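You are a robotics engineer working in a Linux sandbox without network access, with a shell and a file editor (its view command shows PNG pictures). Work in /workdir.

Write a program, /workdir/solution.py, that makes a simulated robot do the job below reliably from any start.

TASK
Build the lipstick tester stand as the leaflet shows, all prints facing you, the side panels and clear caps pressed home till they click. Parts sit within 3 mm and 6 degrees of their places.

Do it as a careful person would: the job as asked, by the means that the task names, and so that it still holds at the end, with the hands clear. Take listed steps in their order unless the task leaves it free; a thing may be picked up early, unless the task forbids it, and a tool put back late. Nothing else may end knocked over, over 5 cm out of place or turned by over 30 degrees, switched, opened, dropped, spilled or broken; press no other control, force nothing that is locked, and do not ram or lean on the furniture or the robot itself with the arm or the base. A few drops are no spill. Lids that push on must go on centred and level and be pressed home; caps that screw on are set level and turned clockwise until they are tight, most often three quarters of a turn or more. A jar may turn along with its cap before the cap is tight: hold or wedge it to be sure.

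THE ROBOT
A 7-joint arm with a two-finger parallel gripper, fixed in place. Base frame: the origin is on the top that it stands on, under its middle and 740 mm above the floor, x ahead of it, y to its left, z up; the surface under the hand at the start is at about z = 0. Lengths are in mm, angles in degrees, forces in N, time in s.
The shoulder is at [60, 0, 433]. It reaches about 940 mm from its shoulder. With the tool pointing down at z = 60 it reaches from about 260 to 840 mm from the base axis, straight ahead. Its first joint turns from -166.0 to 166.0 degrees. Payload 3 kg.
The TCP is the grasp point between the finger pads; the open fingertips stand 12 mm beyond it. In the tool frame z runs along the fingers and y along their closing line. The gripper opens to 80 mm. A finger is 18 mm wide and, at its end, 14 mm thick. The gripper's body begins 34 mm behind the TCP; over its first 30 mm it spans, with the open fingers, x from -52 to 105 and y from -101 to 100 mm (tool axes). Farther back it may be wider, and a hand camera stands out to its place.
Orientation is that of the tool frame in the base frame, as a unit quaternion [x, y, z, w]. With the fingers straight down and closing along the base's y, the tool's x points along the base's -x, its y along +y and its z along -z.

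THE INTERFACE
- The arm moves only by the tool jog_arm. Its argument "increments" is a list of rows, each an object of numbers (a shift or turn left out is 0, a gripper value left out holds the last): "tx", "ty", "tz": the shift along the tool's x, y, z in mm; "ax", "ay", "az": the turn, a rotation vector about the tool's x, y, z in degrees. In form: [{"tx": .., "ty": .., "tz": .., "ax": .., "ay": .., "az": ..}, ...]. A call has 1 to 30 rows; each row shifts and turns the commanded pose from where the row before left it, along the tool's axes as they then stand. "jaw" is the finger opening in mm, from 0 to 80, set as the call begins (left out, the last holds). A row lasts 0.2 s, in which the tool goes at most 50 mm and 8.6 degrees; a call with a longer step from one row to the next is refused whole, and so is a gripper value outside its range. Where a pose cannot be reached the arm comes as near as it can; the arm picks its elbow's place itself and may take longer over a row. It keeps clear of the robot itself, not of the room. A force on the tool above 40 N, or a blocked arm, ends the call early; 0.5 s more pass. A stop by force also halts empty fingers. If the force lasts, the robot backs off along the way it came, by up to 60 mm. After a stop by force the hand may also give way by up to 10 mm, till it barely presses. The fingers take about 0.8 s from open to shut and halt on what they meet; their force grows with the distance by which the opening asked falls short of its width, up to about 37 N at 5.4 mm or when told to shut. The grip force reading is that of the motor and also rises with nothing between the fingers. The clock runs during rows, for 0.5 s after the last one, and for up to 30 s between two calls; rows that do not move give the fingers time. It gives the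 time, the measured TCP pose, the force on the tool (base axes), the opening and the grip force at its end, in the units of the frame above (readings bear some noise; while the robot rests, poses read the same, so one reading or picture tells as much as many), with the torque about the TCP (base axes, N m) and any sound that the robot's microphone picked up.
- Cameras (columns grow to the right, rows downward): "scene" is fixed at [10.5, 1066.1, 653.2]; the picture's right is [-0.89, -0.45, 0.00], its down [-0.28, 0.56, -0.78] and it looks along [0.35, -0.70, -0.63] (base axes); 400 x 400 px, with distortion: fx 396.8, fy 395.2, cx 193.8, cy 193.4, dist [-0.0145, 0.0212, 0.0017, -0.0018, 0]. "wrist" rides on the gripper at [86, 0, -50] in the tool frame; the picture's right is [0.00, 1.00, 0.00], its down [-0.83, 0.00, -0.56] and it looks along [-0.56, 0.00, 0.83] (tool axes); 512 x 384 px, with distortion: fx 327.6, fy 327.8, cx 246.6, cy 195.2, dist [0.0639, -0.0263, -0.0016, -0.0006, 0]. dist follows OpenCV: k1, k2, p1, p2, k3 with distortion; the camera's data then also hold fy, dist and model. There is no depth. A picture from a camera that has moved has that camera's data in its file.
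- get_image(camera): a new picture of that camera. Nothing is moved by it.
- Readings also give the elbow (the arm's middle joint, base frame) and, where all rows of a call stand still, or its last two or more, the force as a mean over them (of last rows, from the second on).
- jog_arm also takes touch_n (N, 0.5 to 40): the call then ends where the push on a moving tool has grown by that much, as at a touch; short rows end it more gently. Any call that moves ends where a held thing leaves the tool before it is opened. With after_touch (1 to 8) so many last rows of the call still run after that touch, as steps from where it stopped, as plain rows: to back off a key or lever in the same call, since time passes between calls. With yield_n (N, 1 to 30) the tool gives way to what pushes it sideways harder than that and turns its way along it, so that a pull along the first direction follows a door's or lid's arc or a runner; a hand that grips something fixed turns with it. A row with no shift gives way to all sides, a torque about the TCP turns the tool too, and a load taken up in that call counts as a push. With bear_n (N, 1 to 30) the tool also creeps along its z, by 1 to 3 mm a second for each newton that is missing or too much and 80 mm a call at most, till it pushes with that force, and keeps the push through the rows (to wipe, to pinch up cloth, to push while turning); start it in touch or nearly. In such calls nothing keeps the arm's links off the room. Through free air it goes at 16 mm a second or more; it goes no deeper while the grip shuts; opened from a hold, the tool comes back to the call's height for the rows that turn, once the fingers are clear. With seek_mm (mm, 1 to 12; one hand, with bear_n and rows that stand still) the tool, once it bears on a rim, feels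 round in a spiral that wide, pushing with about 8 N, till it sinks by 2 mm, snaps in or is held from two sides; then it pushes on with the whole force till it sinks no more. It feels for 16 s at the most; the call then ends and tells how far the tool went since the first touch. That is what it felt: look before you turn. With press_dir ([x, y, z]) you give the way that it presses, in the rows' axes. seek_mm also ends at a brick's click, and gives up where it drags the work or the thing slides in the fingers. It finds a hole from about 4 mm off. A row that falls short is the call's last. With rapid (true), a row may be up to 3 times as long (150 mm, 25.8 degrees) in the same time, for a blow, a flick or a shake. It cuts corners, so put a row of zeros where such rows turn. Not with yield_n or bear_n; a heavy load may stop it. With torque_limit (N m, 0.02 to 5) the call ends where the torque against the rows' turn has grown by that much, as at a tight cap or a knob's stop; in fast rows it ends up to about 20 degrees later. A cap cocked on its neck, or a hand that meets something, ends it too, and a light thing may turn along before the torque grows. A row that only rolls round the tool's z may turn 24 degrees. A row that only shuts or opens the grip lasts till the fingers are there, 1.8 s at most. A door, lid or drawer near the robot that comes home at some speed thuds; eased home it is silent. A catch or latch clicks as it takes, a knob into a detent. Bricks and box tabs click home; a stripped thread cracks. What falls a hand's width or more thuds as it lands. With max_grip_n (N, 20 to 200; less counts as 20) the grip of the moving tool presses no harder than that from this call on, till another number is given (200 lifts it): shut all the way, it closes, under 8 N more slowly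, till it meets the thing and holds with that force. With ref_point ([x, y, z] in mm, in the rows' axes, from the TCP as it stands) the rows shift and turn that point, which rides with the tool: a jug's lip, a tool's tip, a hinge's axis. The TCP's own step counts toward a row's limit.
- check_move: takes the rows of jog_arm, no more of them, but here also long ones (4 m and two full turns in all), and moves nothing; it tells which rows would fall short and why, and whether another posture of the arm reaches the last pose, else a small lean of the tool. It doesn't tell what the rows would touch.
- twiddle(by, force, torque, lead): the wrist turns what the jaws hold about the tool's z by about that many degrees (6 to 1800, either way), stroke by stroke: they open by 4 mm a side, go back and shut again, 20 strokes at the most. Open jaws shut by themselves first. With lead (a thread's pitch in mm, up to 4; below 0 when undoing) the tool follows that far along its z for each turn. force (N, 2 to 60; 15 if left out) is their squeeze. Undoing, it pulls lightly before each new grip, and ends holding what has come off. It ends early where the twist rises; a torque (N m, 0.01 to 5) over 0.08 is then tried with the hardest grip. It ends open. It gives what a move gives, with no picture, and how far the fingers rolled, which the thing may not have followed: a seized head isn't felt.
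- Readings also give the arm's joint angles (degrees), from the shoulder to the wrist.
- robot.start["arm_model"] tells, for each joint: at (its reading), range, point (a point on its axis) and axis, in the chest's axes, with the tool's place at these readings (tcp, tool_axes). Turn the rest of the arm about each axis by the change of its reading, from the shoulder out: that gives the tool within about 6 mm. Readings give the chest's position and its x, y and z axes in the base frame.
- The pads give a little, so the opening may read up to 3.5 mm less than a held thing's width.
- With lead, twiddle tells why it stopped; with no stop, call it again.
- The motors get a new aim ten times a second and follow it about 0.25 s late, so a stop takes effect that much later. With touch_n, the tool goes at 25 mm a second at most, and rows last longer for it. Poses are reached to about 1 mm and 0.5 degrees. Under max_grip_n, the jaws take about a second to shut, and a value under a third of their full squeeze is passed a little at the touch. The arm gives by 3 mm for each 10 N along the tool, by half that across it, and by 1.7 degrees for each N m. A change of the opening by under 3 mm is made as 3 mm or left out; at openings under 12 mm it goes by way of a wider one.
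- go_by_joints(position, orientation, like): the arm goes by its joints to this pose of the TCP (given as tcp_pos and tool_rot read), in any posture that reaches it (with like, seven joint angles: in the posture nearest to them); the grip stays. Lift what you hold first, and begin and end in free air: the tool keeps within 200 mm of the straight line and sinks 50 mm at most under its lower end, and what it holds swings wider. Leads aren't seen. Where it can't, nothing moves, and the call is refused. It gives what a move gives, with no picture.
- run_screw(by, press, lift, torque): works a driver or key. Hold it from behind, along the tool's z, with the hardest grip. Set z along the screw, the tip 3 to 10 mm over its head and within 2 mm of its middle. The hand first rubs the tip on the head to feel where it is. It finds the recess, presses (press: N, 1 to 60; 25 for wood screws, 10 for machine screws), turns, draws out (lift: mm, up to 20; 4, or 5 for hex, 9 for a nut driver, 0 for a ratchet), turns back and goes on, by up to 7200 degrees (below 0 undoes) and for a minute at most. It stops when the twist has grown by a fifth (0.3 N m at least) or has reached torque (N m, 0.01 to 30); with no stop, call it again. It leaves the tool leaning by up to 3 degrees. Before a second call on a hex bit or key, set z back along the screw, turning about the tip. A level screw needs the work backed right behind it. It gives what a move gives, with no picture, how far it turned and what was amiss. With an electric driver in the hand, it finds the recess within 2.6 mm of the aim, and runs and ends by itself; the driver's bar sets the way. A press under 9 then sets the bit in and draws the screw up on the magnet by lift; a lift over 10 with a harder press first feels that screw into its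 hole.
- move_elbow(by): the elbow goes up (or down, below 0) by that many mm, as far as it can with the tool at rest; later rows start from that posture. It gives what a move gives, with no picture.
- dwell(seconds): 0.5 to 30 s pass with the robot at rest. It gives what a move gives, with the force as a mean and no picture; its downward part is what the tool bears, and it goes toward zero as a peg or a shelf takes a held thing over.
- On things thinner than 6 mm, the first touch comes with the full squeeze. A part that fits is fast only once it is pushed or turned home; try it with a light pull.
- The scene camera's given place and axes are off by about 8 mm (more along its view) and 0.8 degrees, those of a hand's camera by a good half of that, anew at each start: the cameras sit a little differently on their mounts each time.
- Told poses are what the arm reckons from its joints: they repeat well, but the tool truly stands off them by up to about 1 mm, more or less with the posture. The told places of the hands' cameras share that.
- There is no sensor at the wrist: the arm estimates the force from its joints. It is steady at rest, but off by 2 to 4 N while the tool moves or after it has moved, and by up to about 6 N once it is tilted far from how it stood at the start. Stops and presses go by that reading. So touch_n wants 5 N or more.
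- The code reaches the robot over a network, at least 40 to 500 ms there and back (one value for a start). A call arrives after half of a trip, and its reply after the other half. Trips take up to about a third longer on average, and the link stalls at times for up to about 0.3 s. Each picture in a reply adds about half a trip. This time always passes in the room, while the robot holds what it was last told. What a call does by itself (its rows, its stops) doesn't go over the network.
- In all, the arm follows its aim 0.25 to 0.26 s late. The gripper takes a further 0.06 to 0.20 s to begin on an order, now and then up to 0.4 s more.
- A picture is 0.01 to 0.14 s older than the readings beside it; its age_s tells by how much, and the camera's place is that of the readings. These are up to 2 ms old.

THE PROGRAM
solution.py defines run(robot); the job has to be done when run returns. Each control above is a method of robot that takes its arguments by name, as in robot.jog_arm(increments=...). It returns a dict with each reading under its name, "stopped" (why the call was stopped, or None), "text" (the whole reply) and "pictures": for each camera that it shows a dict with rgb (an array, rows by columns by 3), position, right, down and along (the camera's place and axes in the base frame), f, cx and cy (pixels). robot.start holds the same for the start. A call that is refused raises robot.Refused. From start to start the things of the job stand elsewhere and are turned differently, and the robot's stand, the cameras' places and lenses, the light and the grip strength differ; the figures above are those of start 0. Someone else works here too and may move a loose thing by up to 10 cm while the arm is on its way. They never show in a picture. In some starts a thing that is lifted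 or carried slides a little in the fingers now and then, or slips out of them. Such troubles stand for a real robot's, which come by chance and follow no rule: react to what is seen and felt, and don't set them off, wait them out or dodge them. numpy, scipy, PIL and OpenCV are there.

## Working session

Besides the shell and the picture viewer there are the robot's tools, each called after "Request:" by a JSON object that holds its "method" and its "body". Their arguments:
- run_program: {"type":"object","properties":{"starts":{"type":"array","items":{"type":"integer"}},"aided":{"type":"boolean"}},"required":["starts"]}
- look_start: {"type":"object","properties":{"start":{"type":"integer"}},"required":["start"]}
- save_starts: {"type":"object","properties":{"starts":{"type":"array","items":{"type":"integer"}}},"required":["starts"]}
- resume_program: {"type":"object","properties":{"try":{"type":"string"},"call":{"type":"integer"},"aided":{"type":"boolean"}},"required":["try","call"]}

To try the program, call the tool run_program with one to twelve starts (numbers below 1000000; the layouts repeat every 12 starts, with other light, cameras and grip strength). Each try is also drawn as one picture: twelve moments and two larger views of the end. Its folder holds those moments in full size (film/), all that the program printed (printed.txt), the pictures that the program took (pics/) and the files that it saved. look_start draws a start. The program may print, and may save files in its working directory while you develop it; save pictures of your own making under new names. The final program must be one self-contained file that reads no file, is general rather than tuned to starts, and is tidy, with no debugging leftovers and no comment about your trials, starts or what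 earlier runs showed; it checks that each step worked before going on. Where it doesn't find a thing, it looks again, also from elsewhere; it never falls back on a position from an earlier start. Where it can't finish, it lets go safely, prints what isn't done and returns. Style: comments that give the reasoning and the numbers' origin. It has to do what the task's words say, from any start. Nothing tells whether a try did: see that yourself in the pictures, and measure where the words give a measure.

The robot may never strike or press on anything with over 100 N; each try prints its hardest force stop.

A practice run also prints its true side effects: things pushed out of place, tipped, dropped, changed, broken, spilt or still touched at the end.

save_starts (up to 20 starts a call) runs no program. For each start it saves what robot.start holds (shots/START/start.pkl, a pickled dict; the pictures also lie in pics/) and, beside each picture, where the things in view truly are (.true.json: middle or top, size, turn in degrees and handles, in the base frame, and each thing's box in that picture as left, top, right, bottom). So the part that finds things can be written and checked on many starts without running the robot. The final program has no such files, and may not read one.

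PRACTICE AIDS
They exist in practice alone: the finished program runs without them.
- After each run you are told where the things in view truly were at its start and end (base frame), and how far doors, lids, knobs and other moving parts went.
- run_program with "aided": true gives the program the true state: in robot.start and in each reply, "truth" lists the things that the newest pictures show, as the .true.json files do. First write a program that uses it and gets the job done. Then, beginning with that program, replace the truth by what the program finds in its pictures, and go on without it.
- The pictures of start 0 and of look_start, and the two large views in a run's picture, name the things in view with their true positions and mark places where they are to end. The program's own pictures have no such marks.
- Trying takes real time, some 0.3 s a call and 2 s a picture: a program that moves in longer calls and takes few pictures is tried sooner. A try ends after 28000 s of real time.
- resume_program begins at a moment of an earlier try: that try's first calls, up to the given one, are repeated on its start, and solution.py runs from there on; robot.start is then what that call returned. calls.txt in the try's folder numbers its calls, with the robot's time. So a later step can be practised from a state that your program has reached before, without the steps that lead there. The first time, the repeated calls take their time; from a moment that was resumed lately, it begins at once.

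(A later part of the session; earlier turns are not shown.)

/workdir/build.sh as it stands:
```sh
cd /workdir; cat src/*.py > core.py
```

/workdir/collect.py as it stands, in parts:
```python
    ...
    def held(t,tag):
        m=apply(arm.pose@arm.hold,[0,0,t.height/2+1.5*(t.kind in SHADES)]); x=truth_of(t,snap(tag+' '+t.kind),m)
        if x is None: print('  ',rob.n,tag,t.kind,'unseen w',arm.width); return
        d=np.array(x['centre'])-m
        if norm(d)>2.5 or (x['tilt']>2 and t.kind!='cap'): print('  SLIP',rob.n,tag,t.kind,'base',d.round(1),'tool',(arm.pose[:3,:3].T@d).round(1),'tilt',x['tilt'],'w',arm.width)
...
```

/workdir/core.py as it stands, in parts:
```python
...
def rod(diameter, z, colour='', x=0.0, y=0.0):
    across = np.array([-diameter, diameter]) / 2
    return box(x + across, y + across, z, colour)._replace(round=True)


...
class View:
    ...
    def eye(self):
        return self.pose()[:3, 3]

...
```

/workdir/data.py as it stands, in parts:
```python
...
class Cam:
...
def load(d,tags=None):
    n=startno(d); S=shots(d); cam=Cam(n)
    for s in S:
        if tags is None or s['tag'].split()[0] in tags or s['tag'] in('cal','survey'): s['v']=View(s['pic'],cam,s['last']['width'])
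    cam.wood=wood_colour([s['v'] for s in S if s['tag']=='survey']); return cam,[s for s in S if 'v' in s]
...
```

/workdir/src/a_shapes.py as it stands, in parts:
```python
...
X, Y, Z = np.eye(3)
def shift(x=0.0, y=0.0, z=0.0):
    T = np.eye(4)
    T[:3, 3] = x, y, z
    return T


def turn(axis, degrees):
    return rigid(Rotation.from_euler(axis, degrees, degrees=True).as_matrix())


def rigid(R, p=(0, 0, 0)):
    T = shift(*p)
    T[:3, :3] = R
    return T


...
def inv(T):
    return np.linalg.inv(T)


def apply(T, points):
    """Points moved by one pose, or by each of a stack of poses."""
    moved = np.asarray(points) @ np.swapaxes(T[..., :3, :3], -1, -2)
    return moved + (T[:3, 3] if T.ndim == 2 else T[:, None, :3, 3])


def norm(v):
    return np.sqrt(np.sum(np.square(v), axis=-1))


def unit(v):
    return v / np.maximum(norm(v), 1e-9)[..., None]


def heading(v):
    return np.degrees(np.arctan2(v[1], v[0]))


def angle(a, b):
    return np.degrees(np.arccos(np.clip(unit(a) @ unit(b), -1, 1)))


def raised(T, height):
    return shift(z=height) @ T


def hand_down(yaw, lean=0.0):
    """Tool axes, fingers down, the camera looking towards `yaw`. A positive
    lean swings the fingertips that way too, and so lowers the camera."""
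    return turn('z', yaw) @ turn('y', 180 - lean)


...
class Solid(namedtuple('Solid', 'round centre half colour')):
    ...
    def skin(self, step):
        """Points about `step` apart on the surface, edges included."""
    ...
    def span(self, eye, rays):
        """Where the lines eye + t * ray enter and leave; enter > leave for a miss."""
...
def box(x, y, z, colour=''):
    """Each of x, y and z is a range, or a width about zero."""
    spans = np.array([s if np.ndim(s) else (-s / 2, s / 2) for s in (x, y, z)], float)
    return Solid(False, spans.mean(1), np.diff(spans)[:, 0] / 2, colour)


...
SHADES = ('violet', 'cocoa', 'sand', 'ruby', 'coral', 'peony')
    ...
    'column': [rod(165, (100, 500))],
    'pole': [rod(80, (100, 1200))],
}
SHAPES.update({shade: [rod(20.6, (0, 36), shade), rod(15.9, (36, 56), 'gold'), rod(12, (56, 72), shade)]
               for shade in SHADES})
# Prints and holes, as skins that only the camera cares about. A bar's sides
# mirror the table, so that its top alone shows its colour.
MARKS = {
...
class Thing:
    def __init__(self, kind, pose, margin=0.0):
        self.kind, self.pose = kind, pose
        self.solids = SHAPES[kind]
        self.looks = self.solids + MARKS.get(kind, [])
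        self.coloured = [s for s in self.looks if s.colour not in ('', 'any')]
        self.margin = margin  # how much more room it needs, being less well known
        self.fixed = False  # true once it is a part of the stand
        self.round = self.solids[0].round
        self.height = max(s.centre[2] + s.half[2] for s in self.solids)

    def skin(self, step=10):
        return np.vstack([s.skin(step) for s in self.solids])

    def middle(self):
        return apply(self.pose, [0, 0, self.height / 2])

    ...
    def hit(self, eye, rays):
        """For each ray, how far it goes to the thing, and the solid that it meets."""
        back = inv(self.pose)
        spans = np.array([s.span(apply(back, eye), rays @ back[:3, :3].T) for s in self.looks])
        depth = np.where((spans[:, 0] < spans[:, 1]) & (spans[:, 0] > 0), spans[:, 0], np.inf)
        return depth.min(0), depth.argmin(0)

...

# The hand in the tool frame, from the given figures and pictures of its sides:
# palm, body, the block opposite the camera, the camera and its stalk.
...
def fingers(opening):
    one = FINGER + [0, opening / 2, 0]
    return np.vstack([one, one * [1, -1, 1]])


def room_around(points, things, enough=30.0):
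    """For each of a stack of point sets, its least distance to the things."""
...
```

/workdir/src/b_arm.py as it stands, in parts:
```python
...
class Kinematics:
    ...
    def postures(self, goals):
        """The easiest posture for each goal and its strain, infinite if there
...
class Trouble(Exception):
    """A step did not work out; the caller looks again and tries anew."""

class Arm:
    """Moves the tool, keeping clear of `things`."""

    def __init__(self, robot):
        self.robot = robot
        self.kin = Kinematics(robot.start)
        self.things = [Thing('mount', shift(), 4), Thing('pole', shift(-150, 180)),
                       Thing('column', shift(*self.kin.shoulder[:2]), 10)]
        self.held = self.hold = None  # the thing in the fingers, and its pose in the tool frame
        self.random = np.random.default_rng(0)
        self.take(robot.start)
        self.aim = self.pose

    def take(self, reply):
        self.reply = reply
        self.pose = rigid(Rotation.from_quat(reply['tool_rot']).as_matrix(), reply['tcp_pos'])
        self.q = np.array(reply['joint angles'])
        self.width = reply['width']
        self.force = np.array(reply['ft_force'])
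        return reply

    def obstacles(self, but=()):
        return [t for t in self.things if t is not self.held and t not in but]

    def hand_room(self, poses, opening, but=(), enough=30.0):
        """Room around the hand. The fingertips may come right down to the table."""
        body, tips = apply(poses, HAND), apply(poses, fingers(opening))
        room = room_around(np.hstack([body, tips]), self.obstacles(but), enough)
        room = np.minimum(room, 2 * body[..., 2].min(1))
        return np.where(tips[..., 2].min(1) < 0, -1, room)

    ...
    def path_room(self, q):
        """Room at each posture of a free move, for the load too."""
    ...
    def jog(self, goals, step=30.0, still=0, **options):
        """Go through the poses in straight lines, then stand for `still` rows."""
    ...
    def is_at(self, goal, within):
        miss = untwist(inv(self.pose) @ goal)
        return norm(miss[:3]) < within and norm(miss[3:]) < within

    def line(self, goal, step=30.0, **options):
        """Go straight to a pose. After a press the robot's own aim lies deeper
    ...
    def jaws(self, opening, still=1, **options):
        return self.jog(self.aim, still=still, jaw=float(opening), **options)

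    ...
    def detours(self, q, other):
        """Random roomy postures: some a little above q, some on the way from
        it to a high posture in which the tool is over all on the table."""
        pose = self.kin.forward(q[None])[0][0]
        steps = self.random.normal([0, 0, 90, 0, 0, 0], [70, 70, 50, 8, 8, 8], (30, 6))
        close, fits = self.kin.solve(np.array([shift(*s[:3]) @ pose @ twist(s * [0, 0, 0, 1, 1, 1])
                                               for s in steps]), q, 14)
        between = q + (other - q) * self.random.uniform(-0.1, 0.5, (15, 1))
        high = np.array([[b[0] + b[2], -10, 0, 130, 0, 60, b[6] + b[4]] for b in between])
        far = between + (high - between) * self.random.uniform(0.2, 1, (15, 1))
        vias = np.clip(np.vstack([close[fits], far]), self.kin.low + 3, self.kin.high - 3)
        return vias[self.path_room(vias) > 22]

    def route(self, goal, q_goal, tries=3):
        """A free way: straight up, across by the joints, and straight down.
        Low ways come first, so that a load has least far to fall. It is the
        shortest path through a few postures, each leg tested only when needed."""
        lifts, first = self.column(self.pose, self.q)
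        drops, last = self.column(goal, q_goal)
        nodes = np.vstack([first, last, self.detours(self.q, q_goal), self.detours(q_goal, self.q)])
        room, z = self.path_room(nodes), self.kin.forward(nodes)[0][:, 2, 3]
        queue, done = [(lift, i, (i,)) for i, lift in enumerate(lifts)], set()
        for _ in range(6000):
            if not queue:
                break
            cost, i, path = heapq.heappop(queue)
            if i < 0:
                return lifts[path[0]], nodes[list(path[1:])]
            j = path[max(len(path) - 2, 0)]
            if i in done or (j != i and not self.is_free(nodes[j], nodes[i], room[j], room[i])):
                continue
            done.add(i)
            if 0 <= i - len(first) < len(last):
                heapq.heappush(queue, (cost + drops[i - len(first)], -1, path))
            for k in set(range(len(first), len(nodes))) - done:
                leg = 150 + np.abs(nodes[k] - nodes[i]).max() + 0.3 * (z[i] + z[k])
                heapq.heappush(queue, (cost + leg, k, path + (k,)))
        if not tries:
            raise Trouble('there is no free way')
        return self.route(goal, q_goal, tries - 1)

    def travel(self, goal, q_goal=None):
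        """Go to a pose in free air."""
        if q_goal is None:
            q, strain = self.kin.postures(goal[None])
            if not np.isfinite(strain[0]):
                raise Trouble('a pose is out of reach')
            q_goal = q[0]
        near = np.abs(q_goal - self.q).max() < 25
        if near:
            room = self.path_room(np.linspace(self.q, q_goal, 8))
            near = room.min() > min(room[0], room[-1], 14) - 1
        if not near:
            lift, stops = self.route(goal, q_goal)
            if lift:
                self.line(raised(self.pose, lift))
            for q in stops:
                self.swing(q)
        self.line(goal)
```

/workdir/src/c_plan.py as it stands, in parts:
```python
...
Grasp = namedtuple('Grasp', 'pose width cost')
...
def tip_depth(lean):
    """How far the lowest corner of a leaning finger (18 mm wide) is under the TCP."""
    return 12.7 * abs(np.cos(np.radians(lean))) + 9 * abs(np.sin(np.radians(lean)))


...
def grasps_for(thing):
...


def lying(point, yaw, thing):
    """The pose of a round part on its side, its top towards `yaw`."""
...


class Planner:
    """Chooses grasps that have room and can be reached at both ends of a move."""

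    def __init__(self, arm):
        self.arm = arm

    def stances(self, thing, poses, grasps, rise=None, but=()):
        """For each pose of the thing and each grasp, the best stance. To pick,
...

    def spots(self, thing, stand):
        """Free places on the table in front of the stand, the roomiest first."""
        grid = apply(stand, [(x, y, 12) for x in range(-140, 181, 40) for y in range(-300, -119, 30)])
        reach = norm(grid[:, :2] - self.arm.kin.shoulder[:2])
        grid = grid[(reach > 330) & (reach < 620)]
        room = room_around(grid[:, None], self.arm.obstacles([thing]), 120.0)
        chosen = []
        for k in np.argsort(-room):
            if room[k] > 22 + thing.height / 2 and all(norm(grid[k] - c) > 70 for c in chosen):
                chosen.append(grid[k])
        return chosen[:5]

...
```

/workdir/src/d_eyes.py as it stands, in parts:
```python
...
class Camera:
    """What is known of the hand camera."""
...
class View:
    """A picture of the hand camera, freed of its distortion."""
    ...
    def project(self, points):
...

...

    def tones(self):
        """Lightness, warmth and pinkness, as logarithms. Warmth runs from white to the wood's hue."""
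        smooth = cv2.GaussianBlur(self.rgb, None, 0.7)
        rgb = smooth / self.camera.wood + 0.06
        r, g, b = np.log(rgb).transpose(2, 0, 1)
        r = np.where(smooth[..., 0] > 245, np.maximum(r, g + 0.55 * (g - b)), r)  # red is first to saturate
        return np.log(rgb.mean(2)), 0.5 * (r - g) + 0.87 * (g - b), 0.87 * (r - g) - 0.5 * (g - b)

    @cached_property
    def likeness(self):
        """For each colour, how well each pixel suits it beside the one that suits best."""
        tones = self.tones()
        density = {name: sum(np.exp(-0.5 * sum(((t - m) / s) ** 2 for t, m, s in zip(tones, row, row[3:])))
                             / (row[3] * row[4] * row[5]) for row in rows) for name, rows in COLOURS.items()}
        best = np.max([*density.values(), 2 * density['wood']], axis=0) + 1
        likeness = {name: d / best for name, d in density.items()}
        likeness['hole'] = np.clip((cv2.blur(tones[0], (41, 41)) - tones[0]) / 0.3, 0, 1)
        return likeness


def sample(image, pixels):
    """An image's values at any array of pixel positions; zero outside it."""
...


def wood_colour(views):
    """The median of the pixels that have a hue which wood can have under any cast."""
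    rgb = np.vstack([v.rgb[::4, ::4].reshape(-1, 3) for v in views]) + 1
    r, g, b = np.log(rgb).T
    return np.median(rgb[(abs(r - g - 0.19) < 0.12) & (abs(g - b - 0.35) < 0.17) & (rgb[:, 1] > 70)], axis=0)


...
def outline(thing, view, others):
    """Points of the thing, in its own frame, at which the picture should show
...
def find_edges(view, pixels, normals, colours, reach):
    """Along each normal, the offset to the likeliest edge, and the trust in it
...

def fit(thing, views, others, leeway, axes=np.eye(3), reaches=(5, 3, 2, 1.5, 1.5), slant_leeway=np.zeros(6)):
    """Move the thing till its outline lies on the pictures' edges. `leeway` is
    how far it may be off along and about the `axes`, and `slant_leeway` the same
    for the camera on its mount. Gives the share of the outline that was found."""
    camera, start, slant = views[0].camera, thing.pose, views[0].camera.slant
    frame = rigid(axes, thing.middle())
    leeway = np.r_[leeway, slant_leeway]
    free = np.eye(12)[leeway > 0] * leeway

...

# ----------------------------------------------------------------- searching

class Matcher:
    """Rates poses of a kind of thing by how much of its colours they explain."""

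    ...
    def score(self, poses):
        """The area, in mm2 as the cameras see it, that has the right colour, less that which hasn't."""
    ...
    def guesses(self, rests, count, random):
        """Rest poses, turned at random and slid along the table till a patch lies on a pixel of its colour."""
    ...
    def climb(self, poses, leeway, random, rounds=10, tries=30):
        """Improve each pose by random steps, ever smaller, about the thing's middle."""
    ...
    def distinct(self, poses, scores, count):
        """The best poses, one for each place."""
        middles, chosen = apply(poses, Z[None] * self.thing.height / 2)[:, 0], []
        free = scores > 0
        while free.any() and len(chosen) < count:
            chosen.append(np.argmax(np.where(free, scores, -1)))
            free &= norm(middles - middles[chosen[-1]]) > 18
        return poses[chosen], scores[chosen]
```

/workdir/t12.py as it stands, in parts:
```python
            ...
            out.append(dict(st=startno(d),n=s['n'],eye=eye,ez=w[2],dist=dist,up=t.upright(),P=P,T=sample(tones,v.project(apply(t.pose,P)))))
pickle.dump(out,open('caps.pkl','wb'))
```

View /workdir/v/a.png

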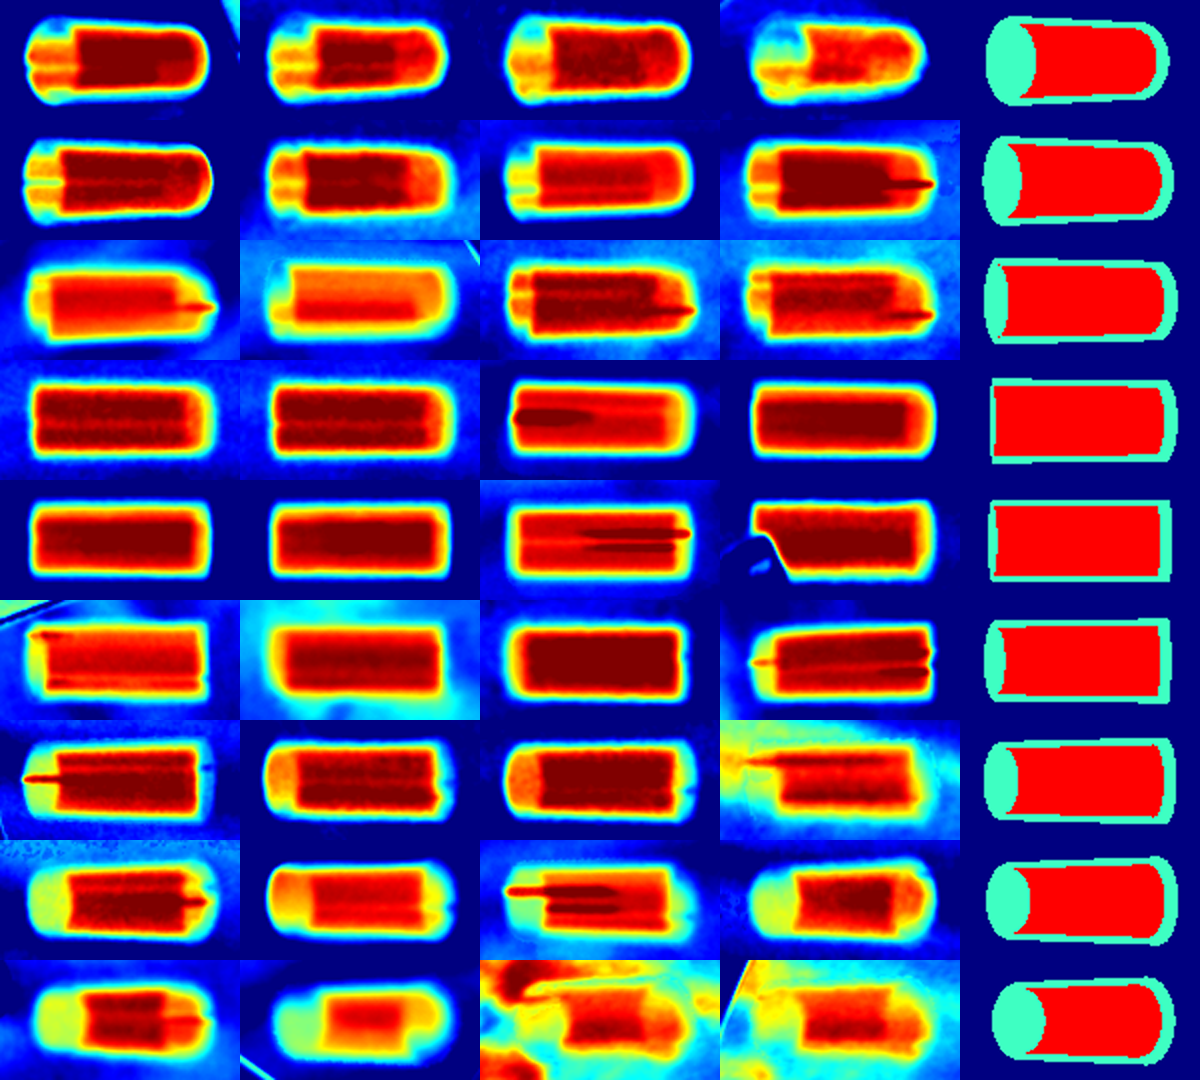

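```bash
cd /workdir && cat > t14.py <<'E'
from data import *; from scipy.optimize import least_squares
C=pickle.load(open('caps.pkl','rb')); C=[c for c in C if not c['up']]; print(len(C))
def model(eye,P,x):
    rays=P-eye; a,b=rod(2*x[0],(-500,500)).span(eye,rays); z=lambda t:eye[2]+t*rays[...,2]
    soft=lambda d:np.clip(.5+d/1.0,0,1)
    wall=lambda t:soft(z(t))*soft(x[1]-z(t))
    e,l=rod(20.7,(-500,500)).span(eye,rays); lo,hi=np.minimum(z(e),z(l)),np.maximum(z(e),z(l))
    lid=soft(hi-x[2])*soft(43.8-lo); anyh=soft(hi)*soft(43.8-lo)
    return x[3]*anyh+(wall(a)+wall(b))*x[4]+x[5]*lid
def prof(c): return np.median(c['T'][20:41,:,1],0)
def mprof(c,x,flip=False,dz=0):
    P=c['P'][[24,30,36]]; e=c['eye']
    if flip: P=P*[1,1,-1]+[0,0,43.8]; e=e*[1,1,-1]+[0,0,43.8]
    return gaussian_filter1d(model(e+[0,0,dz],P+[0,0,dz],x).mean(0),c['dist']/327*2*1.1)
def resid(c,x,flip=False,dz=0):
    m=mprof(c,x,flip,dz); A=np.c_[np.ones(120),np.linspace(-1,1,120),m]; p=prof(c); k=m>.02; k=np.convolve(k,np.ones(7),'same')>0
    A,p=A[k],p[k]; A=A[:,[0,2]]; return p-A@np.linalg.lstsq(A,p,rcond=None)[0]
def full(x): 
    return np.concatenate([np.resize(np.r_[resid(c,np.r_[x[:4],1,x[4]]),np.zeros(120)],120) for c in C])
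x=least_squares(full,[9.5,42,42,.5,.5],loss='cauchy',f_scale=.02,diff_step=.01).x; print(x); x=np.r_[x[:4],1,x[4]]
R=[]
for c in C:
    r=[min(np.mean(np.minimum(resid(c,x,f,dz)**2,.05**2)) for dz in(-1,-.5,0,.5,1)) for f in(False,True)]
    R.append((c['ez'],c['dist'],np.sqrt(r[0]),np.log(r[1]/r[0]),c['st'],c['n']))
R=np.array(R)
for lo,hi in((-1,-.6),(-.6,-.4),(-.4,-.2),(-.2,-.1),(-.1,.1),(.1,.2),(.2,.4),(.4,.6),(.6,1)):
    y=R[(R[:,0]>lo)&(R[:,0]<hi)]; print(lo,hi,len(y),np.median(y[:,2]).round(3),np.sort(y[:,3])[:12],np.median(y[:,3]).round(2))
print(R[R[:,3]<.2])
E
python t14.py
```

```text
117
[ 9.43 41.38 41.37  0.76  0.53]
-1 -0.6 4 0.018 [0.95 0.98 1.24 1.8 ] 1.11
-0.6 -0.4 15 0.014 [0.22 0.3  0.34 0.7  0.85 0.87 0.93 1.02 1.08 1.09 1.13 1.16] 1.02
-0.4 -0.2 20 0.011 [-0.38 -0.25 -0.2   0.2   0.42  0.43  0.57  0.57  0.59  0.61  0.62  0.63] 0.61
-0.2 -0.1 10 0.013 [-0.27  0.13  0.14  0.54  0.55  0.73  0.76  0.87  0.9   0.92] 0.64
-0.1 0.1 17 0.013 [0.03 0.06 0.2  0.2  0.28 0.29 0.39 0.44 0.45 0.49 0.51 0.56] 0.45
0.1 0.2 23 0.013 [0.22 0.27 0.53 0.54 0.61 0.64 0.66 0.67 0.68 0.69 0.7  0.71] 0.71
0.2 0.4 13 0.018 [-0.24 -0.16 -0.07  0.1   0.11  0.15  0.2   0.23  0.24  0.45  0.45  0.51] 0.2
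0.4 0.6 6 0.022 [-0.56 -0.3   0.16  0.35  0.48  0.59] 0.25
0.6 1 9 0.016 [1.12 1.21 1.23 1.25 1.38 1.41 1.47 1.53 1.7 ] 1.38
[[  0.42 246.56   0.03   0.16  13.   133.  ]
 [  0.42 204.84   0.02  -0.3   13.   153.  ]
 [ -0.02 206.94   0.03   0.03  13.   157.  ]
 [  0.34 224.37   0.02  -0.07  13.   193.  ]
 [  0.25 231.16   0.02   0.11  13.   470.  ]
 [  0.56 198.12   0.03  -0.56  14.   295.  ]
 [  0.24 194.16   0.02  -0.16  16.   145.  ]
 [  0.07 149.81   0.02   0.06  16.   319.  ]
 [  0.3  326.46   0.02   0.15  20.     9.  ]
 [  0.03 311.96   0.01   0.2   20.    18.  ]
 [  0.35 214.64   0.02   0.1   20.   187.  ]
 [ -0.2  243.55   0.01  -0.38  22.   242.  ]
 [ -0.28 321.13   0.01  -0.25  23.    17.  ]
 [ -0.15 194.19   0.02   0.13  23.   163.  ]
 [  0.39 215.36   0.02  -0.24  23.   296.  ]
 [ -0.11 315.27   0.01  -0.27  24.    16.  ]
 [ -0.13 280.07   0.01   0.14  24.   113.  ]
 [ -0.39 300.1    0.02  -0.2   24.   132.  ]]
```

```bash
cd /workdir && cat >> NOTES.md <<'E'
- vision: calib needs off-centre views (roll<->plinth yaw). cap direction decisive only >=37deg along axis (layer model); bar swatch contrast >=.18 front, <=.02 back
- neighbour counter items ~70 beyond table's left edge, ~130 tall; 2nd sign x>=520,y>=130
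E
python - <<'E'
s=open('/workdir/src/a_shapes.py').read()
s=s.replace("""    'pole': [rod(80, (100, 1200))],
""","""    'pole': [rod(80, (100, 1200))],
    # Keep-outs: the shop's goods beside the kit's patch, and all that is not yet surveyed.
    'goods': [box((0, 400), 900, (0, 140))],
    'sign': [box((0, 400), (0, 400), (0, 320))],
    'unseen': [box(4000, 4000, (-50, 0))],
""")
s=s.replace("""        self.fixed = False  # true once it is a part of the stand
""","""        self.seat = None  # its place on the stand, once it is there
        self.sure = False  # if it is known which way round it is
        self.askew = False  # if it leans on something
        self.mishaps = 0
""")
open('/workdir/src/a_shapes.py','w').write(s)

s=open('/workdir/src/b_arm.py').read()
s=s.replace("""        self.random = np.random.default_rng(0)
""","""        self.random = np.random.default_rng(0)
        self.clicked = False  # set by a click, cleared by whoever listens for one
""")
s=s.replace("""        self.force = np.array(reply['ft_force'])
""","""        self.clicked |= any(sound in str(reply.get('heard')) for sound in ('snap', 'click'))
""")
s=s.replace("""        steps = self.random.normal([0, 0, 90, 0, 0, 0], [70, 70, 50, 8, 8, 8], (30, 6))
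""","""        steps = self.random.normal([0, 0, 90, 0, 0, 0], [70, 70, 50, 8, 8, 8], (30, 6))
        steps[:8, 2:] = 5, 0, 0, 0  # level ones lead out from under something
""").replace("self.path_room(vias) > 22","self.path_room(vias) > 20.5")
open('/workdir/src/b_arm.py','w').write(s)

s=open('/workdir/src/d_eyes.py').read()
s=s.replace("    def tones(self):","    @cached_property\n    def tones(self):").replace("tones = self.tones()","tones = self.tones")
s=s.replace("def fit(thing, views, others, leeway, axes=np.eye(3), reaches=(5, 3, 2, 1.5, 1.5),","def fit(thing, views, others, leeway, axes=np.eye(3), reaches=(8, 5, 3, 2, 1.5),")
s=s.replace('''

# ----------------------------------------------------------------- searching
''','''

def cap_facing(cap, view, others):
    """Evidence that a cap's top is where its pose says, and not its mouth.
    Each layer of its plastic cools the wood behind it, so the warmth along its
    axis is compared with a count of the walls and the lid that each ray crosses."""
    eye, z = apply(inv(cap.pose), view.eye()), np.arange(-20, 64, 0.5)
    points = apply(cap.pose, z[:, None, None] * Z + np.linspace(-5, 5, 9)[:, None] * unit(np.cross(eye, Z)))
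    pixels = view.project(points)
    warmth = np.median(sample(view.tones[1], pixels), axis=1)  # the median drops highlights
    slope = np.abs(z - eye[2]) / norm(eye[:2])
    used = (np.abs(z - 21.9) < 23.5 + 10.3 * slope) & (sample(view.clear, pixels[:, 4]) > 0.99)
    for other in others:
        used &= other.hit(view.eye(), view.rays(pixels[:, 4]))[0] > norm(points[:, 4] - view.eye())
    if used.sum() < 40:
        return 0.0

    def misfit(height):
        walls = sum(np.abs(height + side * slope - 20.7) < 20.7 for side in (-9.4, 9.4))
        lid, body = (np.abs(height - middle) < half + 10.3 * slope for middle, half in ((42.6, 1.2), (21.9, 21.9)))
        layers = gaussian_filter1d(walls + 0.5 * lid + 0.75 * body, norm(eye) / 150)[used]
        miss = warmth[used] - np.polyval(np.polyfit(layers, warmth[used], 1), layers)
        return np.mean(np.minimum(np.abs(miss), 0.05) ** 2)

    right, wrong = (min(misfit(height + d) for d in np.linspace(-1, 1, 5)) for height in (z, 43.8 - z))
    return np.log(wrong / right) * min(1, (unit(eye - 22 * Z)[2] / 0.6) ** 2)  # steep views can mislead


def bar_facing(bar, view, others):
    """Evidence that a bar's three colour swatches are on its front. Their hue
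    differs from the bar's by 0.18 or more; a bare side varies by under 0.05."""
    side = unit(apply(inv(bar.pose), view.eye()))[1]
    points = apply(bar.pose, [[(x + d, 17 * np.sign(side), 9) for d in (-27, -8, 0, 8, 27)] for x in (-55, 0, 55)])
    pixels = view.project(points)
    hues = sample(np.dstack(view.tones[1:]), pixels)
    seen = sample(view.clear, pixels) > 0.99
    for other in others:
        seen &= other.hit(view.eye(), view.rays(pixels))[0] > norm(points - view.eye())
    contrast = norm(hues[:, 1:4].mean(1) - hues[:, ::4].mean(1))[seen.all(1)]
    if abs(side) < 0.3 or len(contrast) < 2:
        return 0.0
    return -np.sign(side) * (2.0 if np.median(contrast) > 0.1 else -0.6)


def panel_facing(panel, view, others):
    """Evidence that a panel's tall end is where its pose says: the colour that this explains."""
    right, wrong = Matcher('panel', [view], []).score(np.array([panel.pose, flipped(panel)]))
    return (right - wrong) / 400


def flipped(thing):
    """The pose that fills the same room the other way round."""
    return thing.pose @ (shift(z=thing.height) @ turn('x', 180) if thing.round else turn('z', 180))


# ----------------------------------------------------------------- searching
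''')
s=s.replace('''        """The best poses, one for each place."""
        middles, chosen = apply(poses, Z[None] * self.thing.height / 2)[:, 0], []
        free = scores > 0
        while free.any() and len(chosen) < count:
            chosen.append(np.argmax(np.where(free, scores, -1)))
            free &= norm(middles - middles[chosen[-1]]) > 18
''','''        """The best poses, leaving out those that are much like a better one."""
        size = self.thing.solids[0].half * (not self.thing.round)
        ends = apply(poses, [size * (X + Y), -size * (X + Y) + self.thing.height * Z])
        free, chosen = scores > 0, []
        while free.any() and len(chosen) < count:
            chosen.append(np.argmax(np.where(free, scores, -1)))
            free &= norm(ends - ends[chosen[-1]]).max(1) > 18 + size.max() / 4
''')
s=s.replace("return np.median(rgb[","return np.median(rgb[")
open('/workdir/src/d_eyes.py','w').write(s)
E
cat > src/e_scout.py <<'E'


# ------------------------------------------------------------------- looking

SUPPORTS = ('plinth', 'tray', 'rack')
FACING = {'cap': cap_facing, 'white': bar_facing, 'grey': bar_facing, 'panel': panel_facing}
# The kit; big things come first, since what they cover is left out of later searches.
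KIT = ('card', 'panel', 'panel', 'tray', 'white', 'grey', 'pot') + SHADES + ('cap',) * 6
FOUND = 0.16  # share of an outline: true ones get 0.25 to 0.75, chance fits about 0.1


class Scout:
    """Takes the pictures, and keeps the arm's list of things true."""

    def __init__(self, arm):
        self.arm, self.random = arm, arm.random
        self.camera = Camera(arm.robot.start['pictures']['wrist'], arm.pose)
        self.plinth = None
        self.table = np.zeros((0, 2), np.float32)  # the corners of the wood seen so far
        self.ghosts = []  # what was taken for a part, but wasn't there at a close look

    def snap(self):
        return View(self.arm.robot.get_image(camera='wrist')['pictures']['wrist'], self.camera, self.arm.width)

    def look(self, target, distance, tilts=(0, 25), sides=None, subject=None, unlike=()):
        """Picture a point from about `distance`, tilted from the vertical within
        `tilts`, from one of the headings `sides`. Of many such places the easiest
        is taken that shows the subject and differs from the views `unlike`."""
        arm, draw = self.arm, self.random.uniform
        for slack in (0, 1, 2):
            count = 120
            side = draw(0, 360, count) if sides is None else self.random.choice(sides, count)
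            side = side + draw(-15, 15, count) * (1 + slack)
            tilt = draw(tilts[0] - 8 * slack, tilts[1] + 8 * slack, count)
            roll, far = self.random.normal(0, 40 + 30 * slack, count), draw(1, 1.3 + 0.3 * slack, count)
            cameras = np.array([shift(*target) @ hand_down(s + 180, t) @ turn('z', r + 90) @ shift(z=-distance * f)
                                for s, t, r, f in zip(side, tilt, roll, far)])
            tools, eyes = cameras @ inv(self.camera.in_tool), cameras[:, :3, 3]
            q, cost = arm.kin.postures(tools)
            cost += 8 * (far - 1) + np.abs(q - arm.q).max(1) / 60
            for view in unlike:
                cost += 6 * np.exp(-(norm(eyes - view.eye()) / (0.6 * distance)) ** 2)
            best = [k for k in np.argsort(cost)[:30] if np.isfinite(cost[k])]
            if best:
                best = [k for k, room in zip(best, arm.path_room(q[best])) if room > 20][:12]
            for k in sorted(best, key=lambda k: cost[k] + 15 * self.hidden(subject, eyes[k]))[:2]:
                try:
                    arm.travel(tools[k], q[k])
                except NoWay:
                    continue
                return self.snap()
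        raise Trouble('there is no place to look from')

    def hidden(self, thing, eye):
        """The share of a thing that others hide from a point."""
        if thing is None:
            return 0.0
        points = apply(thing.pose, thing.skin(max(thing.solids[0].half) / 1.5))
        nearest = np.min([t.hit(eye, unit(points - eye))[0] for t in self.arm.obstacles([thing])], axis=0)
        return np.mean(nearest < norm(points - eye) - 2)

    def spread_table(self, views):
        """Add the wood in the views to the table's outline."""
        cells = np.stack(np.meshgrid(*[np.arange(-1100, 1100, 8.0)] * 2, [0]), -1)[:, :, 0]
        wood = np.max([sample(v.likeness['wood'] * v.clear, v.project(cells)) for v in views], axis=0) > 0.3
        wood = cv2.morphologyEx(wood.astype(np.uint8), cv2.MORPH_OPEN, np.ones((7, 7))) > 0
        corners = np.vstack([self.table, cells[wood][:, :2].astype(np.float32)])
        self.table = cv2.convexHull(corners)[:, 0] if len(corners) else corners

    def inland(self, points):
        """How far points are inside the table's outline."""
        if len(self.table) < 3:
            return np.full(len(points), -np.inf)
        inward = unit(np.roll(self.table, -1, 0) - self.table)[:, ::-1] * [-1, 1]
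        return np.min(points[:, :2] @ inward.T - np.sum(self.table * inward, 1), axis=1)

    def ground(self, points):
        """The height of whatever lies under each point."""
        heights = [t.height * (t.distance(points * (X + Y) + Z) < 0) for t in self.arm.things if t.kind in SUPPORTS]
        return np.max(heights + [np.zeros(len(points))], axis=0)

    def rests(self, kind, fallen):
        """The poses, but for place and heading, in which a thing may stand or have fallen."""
        thing = Thing(kind, shift())
        usual = {'leaflet': [turn('x', -25)], 'card': [shift(z=4)], 'panel': [shift(z=16)],  # in the rack
                 'cap': [lying((0, 0), 0, thing)] * 3 + [shift(), shift(z=5)]}  # or in a hole of the tray
        if not fallen:
            return np.array(usual.get(kind, [shift()]))
        poses = [shift(), lying((0, 0), 0, thing)] if thing.round else [shift()]
        if kind in ('panel', 'card'):
            poses = [shift(z=min(thing.solids[0].half)) @ turn('y' if kind == 'panel' else 'x', a) for a in (90, -90)]
        levels = [0, 0] + [t.height for t in self.arm.things if t.kind in SUPPORTS]
        return np.array([raised(pose, level) for pose in poses for level in levels] + usual.get(kind, []))

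    def leeway(self, thing):
        """The directions in which a loose thing's pose is open, and their axes."""
        if thing.kind in ('card', 'leaflet') and not thing.askew:  # they lean a little
            return np.array([4, 4, 0, 1.5, 0, 4]), turn('z', heading(thing.pose[:, 0]))[:3, :3]
        spins = not thing.round or abs(thing.pose[2, 2]) < 0.9
        return np.array([4, 4, 4, 6, 6, 6] if thing.askew else [4, 4, 0, 0, 0, 6 * spins]), np.eye(3)

    def refine(self, thing, views):
        return fit(thing, views, self.arm.obstacles(), *self.leeway(thing))

    def search(self, kind, views, rests, askew=False):
        """The likeliest thing of a kind that is not yet known, and the share of its outline."""
        known = [t for t in self.arm.obstacles() if t.kind not in ('unseen', 'goods', 'sign', 'easel')]
        ghosts = [t for t in self.ghosts if t.kind == kind]
        matcher = Matcher(kind, views, [t for t in known if t.kind not in SUPPORTS] + ghosts)
        corners = matcher.thing.skin(1e3)

        def possible(poses):
            middles = apply(poses, Z[None] * matcher.thing.height / 2)[:, 0]
            good = (self.inland(middles) > -25) & (room_around(middles[:, None], known) > 1)
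            if self.plinth:  # the kit's patch, and the 10 cm that a thing may be moved
                good &= (np.abs(apply(inv(self.plinth.pose), middles)[:, :2] - [-40, -90]) < [500, 420]).all(1)
            lowest = apply(poses, corners)[..., 2].min(1)
            return poses[good & (lowest > -4) & (lowest < self.ground(middles) + (75 if askew else 6))]

        poses = possible(matcher.guesses(rests, 20000 if askew else 5000, self.random))
        step = 4 + matcher.thing.solids[0].half.max() / 5
        for count in (40 if askew else 14, 6):
            if len(poses):
                poses = matcher.distinct(poses, matcher.score(poses), count)
            if len(poses):
                poses = possible(matcher.climb(poses, np.array([step, step, step * askew, 20 * askew, 20 * askew, 20]),
                                               self.random))
        best, rating, share = None, 0, 0.0
        for pose in matcher.distinct(poses, matcher.score(poses), 4) if len(poses) else []:
            thing = Thing(kind, pose, 1.0)
            thing.askew = askew
            found = fit(thing, views, known, *self.leeway(thing), reaches=(5, 3, 2, 1.5))
            new = found ** 2 * matcher.score(thing.pose[None])[0]
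            if new > rating:
                best, rating, share = thing, new, found
        return best, share

    def calibrate(self, plinth, views):
        """Fit the camera's seat on its mount (off by some 5 mm and half a degree) along with the plinth."""
        self.camera.slant = np.eye(4)
        return fit(plinth, views, self.arm.obstacles(), [10, 10, 0, 0, 0, 4], reaches=(10, 8, 6, 4, 3, 2, 1.5, 1.5),
                   slant_leeway=[5, 5, 5, 0.5, 0.5, 0.5])

    def find_plinth(self):
        """Look round from high up, beginning where the hand is."""
        first, views = heading(self.arm.pose[:3, 3]), []
        for swing in (0, 35, -35, 70, -70, 15, -15, 105, -105):
            views.append(self.look(apply(turn('z', first + swing), [540, 0, 0]), 470, (0, 15)))
            self.camera.wood = wood_colour(views) if self.camera.wood is None else self.camera.wood
            self.spread_table(views[-1:])
            plinth, _ = self.search('plinth', views[-3:], self.rests('plinth', False))
            if plinth:
                closer = [self.look(plinth.middle(), 470, (0, 15), unlike=views[-1:])]
                plinth, _ = self.search('plinth', closer, self.rests('plinth', False))
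            if plinth and self.calibrate(plinth, views[-1:] + closer) > 0.35:
                if plinth.pose[:2, 1] @ plinth.pose[:2, 3] < 0:  # its front is to the robot
                    plinth.pose = flipped(plinth)
                plinth.margin = 0.0
                return plinth, views[-1:] + closer
            self.camera.slant = np.eye(4)
        raise Trouble('the plinth is not to be seen')

    def overview(self, distance=460, jitter=0):
        """Pictures that cover the kit's patch, each part of it from two places or more."""
        places = np.array([(270, 40), (150, -280), (-110, -300), (-330, -240), (-320, 70), (-60, 90)])
        places = places + self.random.uniform(-jitter, jitter, places.shape)
        views = [self.look(apply(self.plinth.pose, [*place, 0]), distance) for place in places]
        self.spread_table(views)
        return views

    def survey(self):
        """Find the plinth, calibrate the camera on it and find all else."""
        things, unseen = self.arm.things, Thing('unseen', shift(z=285))  # over the leaflet's top
        things.append(unseen)
        self.plinth, views = self.find_plinth()
        things.append(self.plinth)
        views += self.overview()
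        self.calibrate(self.plinth, views)
        for kind in ('leaflet', 'card'):
            if not self.find(kind, views) and not self.find(kind, self.overview(jitter=90)):
                raise Trouble(f'the {kind} is not to be seen')
        stand = self.plinth.pose
        leaflet, card = (next(t for t in things if t.kind == kind) for kind in ('leaflet', 'card'))
        leaflet.margin = 4.0
        feet = [shift(*t.pose[:2, 3]) @ turn('z', heading(t.pose[:, 0])) for t in (leaflet, card)]
        # The table's left edge is square to the heading in which the wood ends soonest.
        turns = [stand @ turn('z', a) for a in range(165, 196)]
        ends = [((self.table - stand[:2, 3]) @ T[:2, 0]).max() for T in turns]
        things += [Thing('easel', feet[0], 5), Thing('rack', feet[1] @ shift(y=-107), 2),
                   Thing('goods', turns[np.argmin(ends)] @ shift(min(ends) + 60)), Thing('sign', stand @ shift(490, 100))]
        unseen.pose = shift(z=105)  # over the panels in their rack
        close = []
        for side in heading(stand[:, 0]) + np.array([-90, 0, 180]):
            close.append(self.look(self.plinth.middle(), 280, (15, 30), [side], self.plinth))
        self.calibrate(self.plinth, views + close)
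        views += close
        for attempt in range(3):
            for kind in dict.fromkeys(KIT):
                while self.missing(kind) and self.find(kind, views, fallen=attempt > 0):
                    pass
            if attempt == 2 or not any(self.missing(kind) for kind in KIT):
                break
            views = self.overview(360, 90)
        things.remove(unseen)

    def missing(self, kind):
        return KIT.count(kind) > sum(t.kind == kind for t in self.arm.things)

    def find(self, kind, views, fallen=False):
        """Add a thing of that kind to the list, if the views show one more."""
        thing, share = self.search(kind, views, self.rests(kind, fallen))
        if fallen and share < 0.4:
            spun = Rotation.random(300, random_state=self.random).as_matrix()
            rests = np.array([rigid(R, (0, 0, z)) for R, z in zip(spun, self.random.uniform(0, 110, 300))])
            leaning, more = self.search(kind, views, rests, askew=True)
            if more > 1.3 * share:
                thing, share = leaning, more
        if share < FOUND:
            return None
        self.arm.things.append(thing)
        return thing

    def find_again(self, kind, places):
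        """Look for a thing round the places where it was last, then all over the table."""
        for place in places:
            views = []
            for _ in range(3):
                views.append(self.look(place * (X + Y), 330, (10, 35), unlike=views))
            thing = self.find(kind, views, fallen=True)
            if thing:
                return thing
        for distance in (460, 360):
            thing = self.find(kind, self.overview(distance, 70), fallen=True)
            if thing:
                return thing
        self.ghosts = []
        raise Trouble(f'the {kind} is not to be seen')

    def inspect(self, thing):
        """Measure a loose thing from close by, and find out which way round it is. Gives the views."""
        distance = 170 + 0.9 * thing.solids[0].half.max() + 70 * (thing.kind == 'card')
        tilts, sides = (15, 35), None
        asks = thing.kind in FACING and not thing.sure
        if thing.kind == 'card':
            sides = [heading(-thing.pose[:, 1])]
        elif thing.kind == 'panel' or asks:  # a panel shows its steps, a bar its print, a cap its ends
            axis = thing.pose[:3, {'panel': 0, 'cap': 2}.get(thing.kind, 1)]
            tilts = (42, 52) if thing.kind == 'cap' else (30, 42)
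            sides = [heading(axis), heading(-axis)] if abs(axis[2]) < 0.8 else None
        views, before = [], thing.pose
        for _ in range(4):
            views.append(self.look(thing.middle(), distance, tilts, sides, thing, views))
            if self.refine(thing, views) < FOUND:
                thing.pose = before
                if len(views) > 1:
                    self.ghosts.append(thing)
                    raise Lost(thing)
                continue
            if asks:
                evidence = sum(FACING[thing.kind](thing, v, self.arm.obstacles([thing])) for v in views)
                if abs(evidence) < 0.9 and len(views) < 4:
                    continue
                if evidence < 0:
                    thing.pose = flipped(thing)
                    self.refine(thing, views)
                thing.sure, asks = abs(evidence) > 0.5, False
            if len(views) > 2 * thing.askew:
                break
        thing.margin = 0.0
        for other in self.arm.obstacles([thing]):  # the hand will pass close to its neighbours
            if other.margin and other.kind in KIT and other.distance(thing.middle()) < 120:
                self.refresh(other, views)
        return views

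    def refresh(self, thing, views):
        """Take a better pose from the views, if they show the thing well."""
        before = thing.pose
        if self.refine(thing, views) > 0.3 and norm(thing.pose[:3, 3] - before[:3, 3]) < 6:
            return True
        thing.pose = before
        return False

    def check_stand(self, subject=None):
        """Measure the plinth anew, since it is loose; the fitted parts go along. Gives the view."""
        plinth, views = self.plinth, []
        while len(views) < 3:
            front = heading(-plinth.pose[:, 1])
            target = (plinth.middle() + (subject or plinth).middle()) / 2
            views.append(self.look(target, 300, (15, 35), front + np.array([-30, 0, 30]), subject, views))
            if not self.refresh(plinth, views[-1:]):
                fitted = [t for t in self.arm.things if t.seat or t is plinth]
                self.arm.things = [t for t in self.arm.things if t not in fitted]
                moved, share = self.search('plinth', views, self.rests('plinth', False))
                self.arm.things += fitted
                if share < 0.3:
                    continue
                plinth.pose = moved.pose if moved.pose[:2, 0] @ plinth.pose[:2, 0] > 0 else flipped(moved)
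            for thing in self.arm.things:
                if thing.seat:
                    thing.pose = plinth.pose @ thing.seat.pose
            return views[-1]
        raise Trouble('the plinth is not to be seen')
E
cat > src/f_job.py <<'E'


# ------------------------------------------------------------------- the job

# pose: in the plinth's frame; depth: from the rim to home; rise: where the way in begins.
Seat = namedtuple('Seat', 'kind pose depth rise')
# The leaflet's steps, with the places measured on the plinth, panels and bars.
# The white bar goes first, as the grey one would be in the hand's way.
HOLES = [shift(x - 28.5, y, z) for y, z in ((16.5, 74.5), (-39.5, 38.5)) for x in (-54, 0, 54)]
LIPSTICKS = [Seat(shade, hole, 13.5, 35) for shade, hole in zip(SHADES, HOLES)]
STEPS = [
    [Seat('panel', shift(x, -11.5, 8), 12, 35) for x in (-123.5, 66.5)],
    [Seat('white', shift(-28.5, -39.5, 34), 22, 45)],
    [Seat('grey', shift(-28.5, 16.5, 70), 22, 45)],
    LIPSTICKS[:3],
    LIPSTICKS[3:],
    [Seat('cap', raised(hole, 35.5), 21, 55) for hole in HOLES],
    [Seat('pot', shift(111.5, -26.5, 10), 10, 30)],
    [Seat('card', shift(-28.5, 60, 6), 14, 34)],
]


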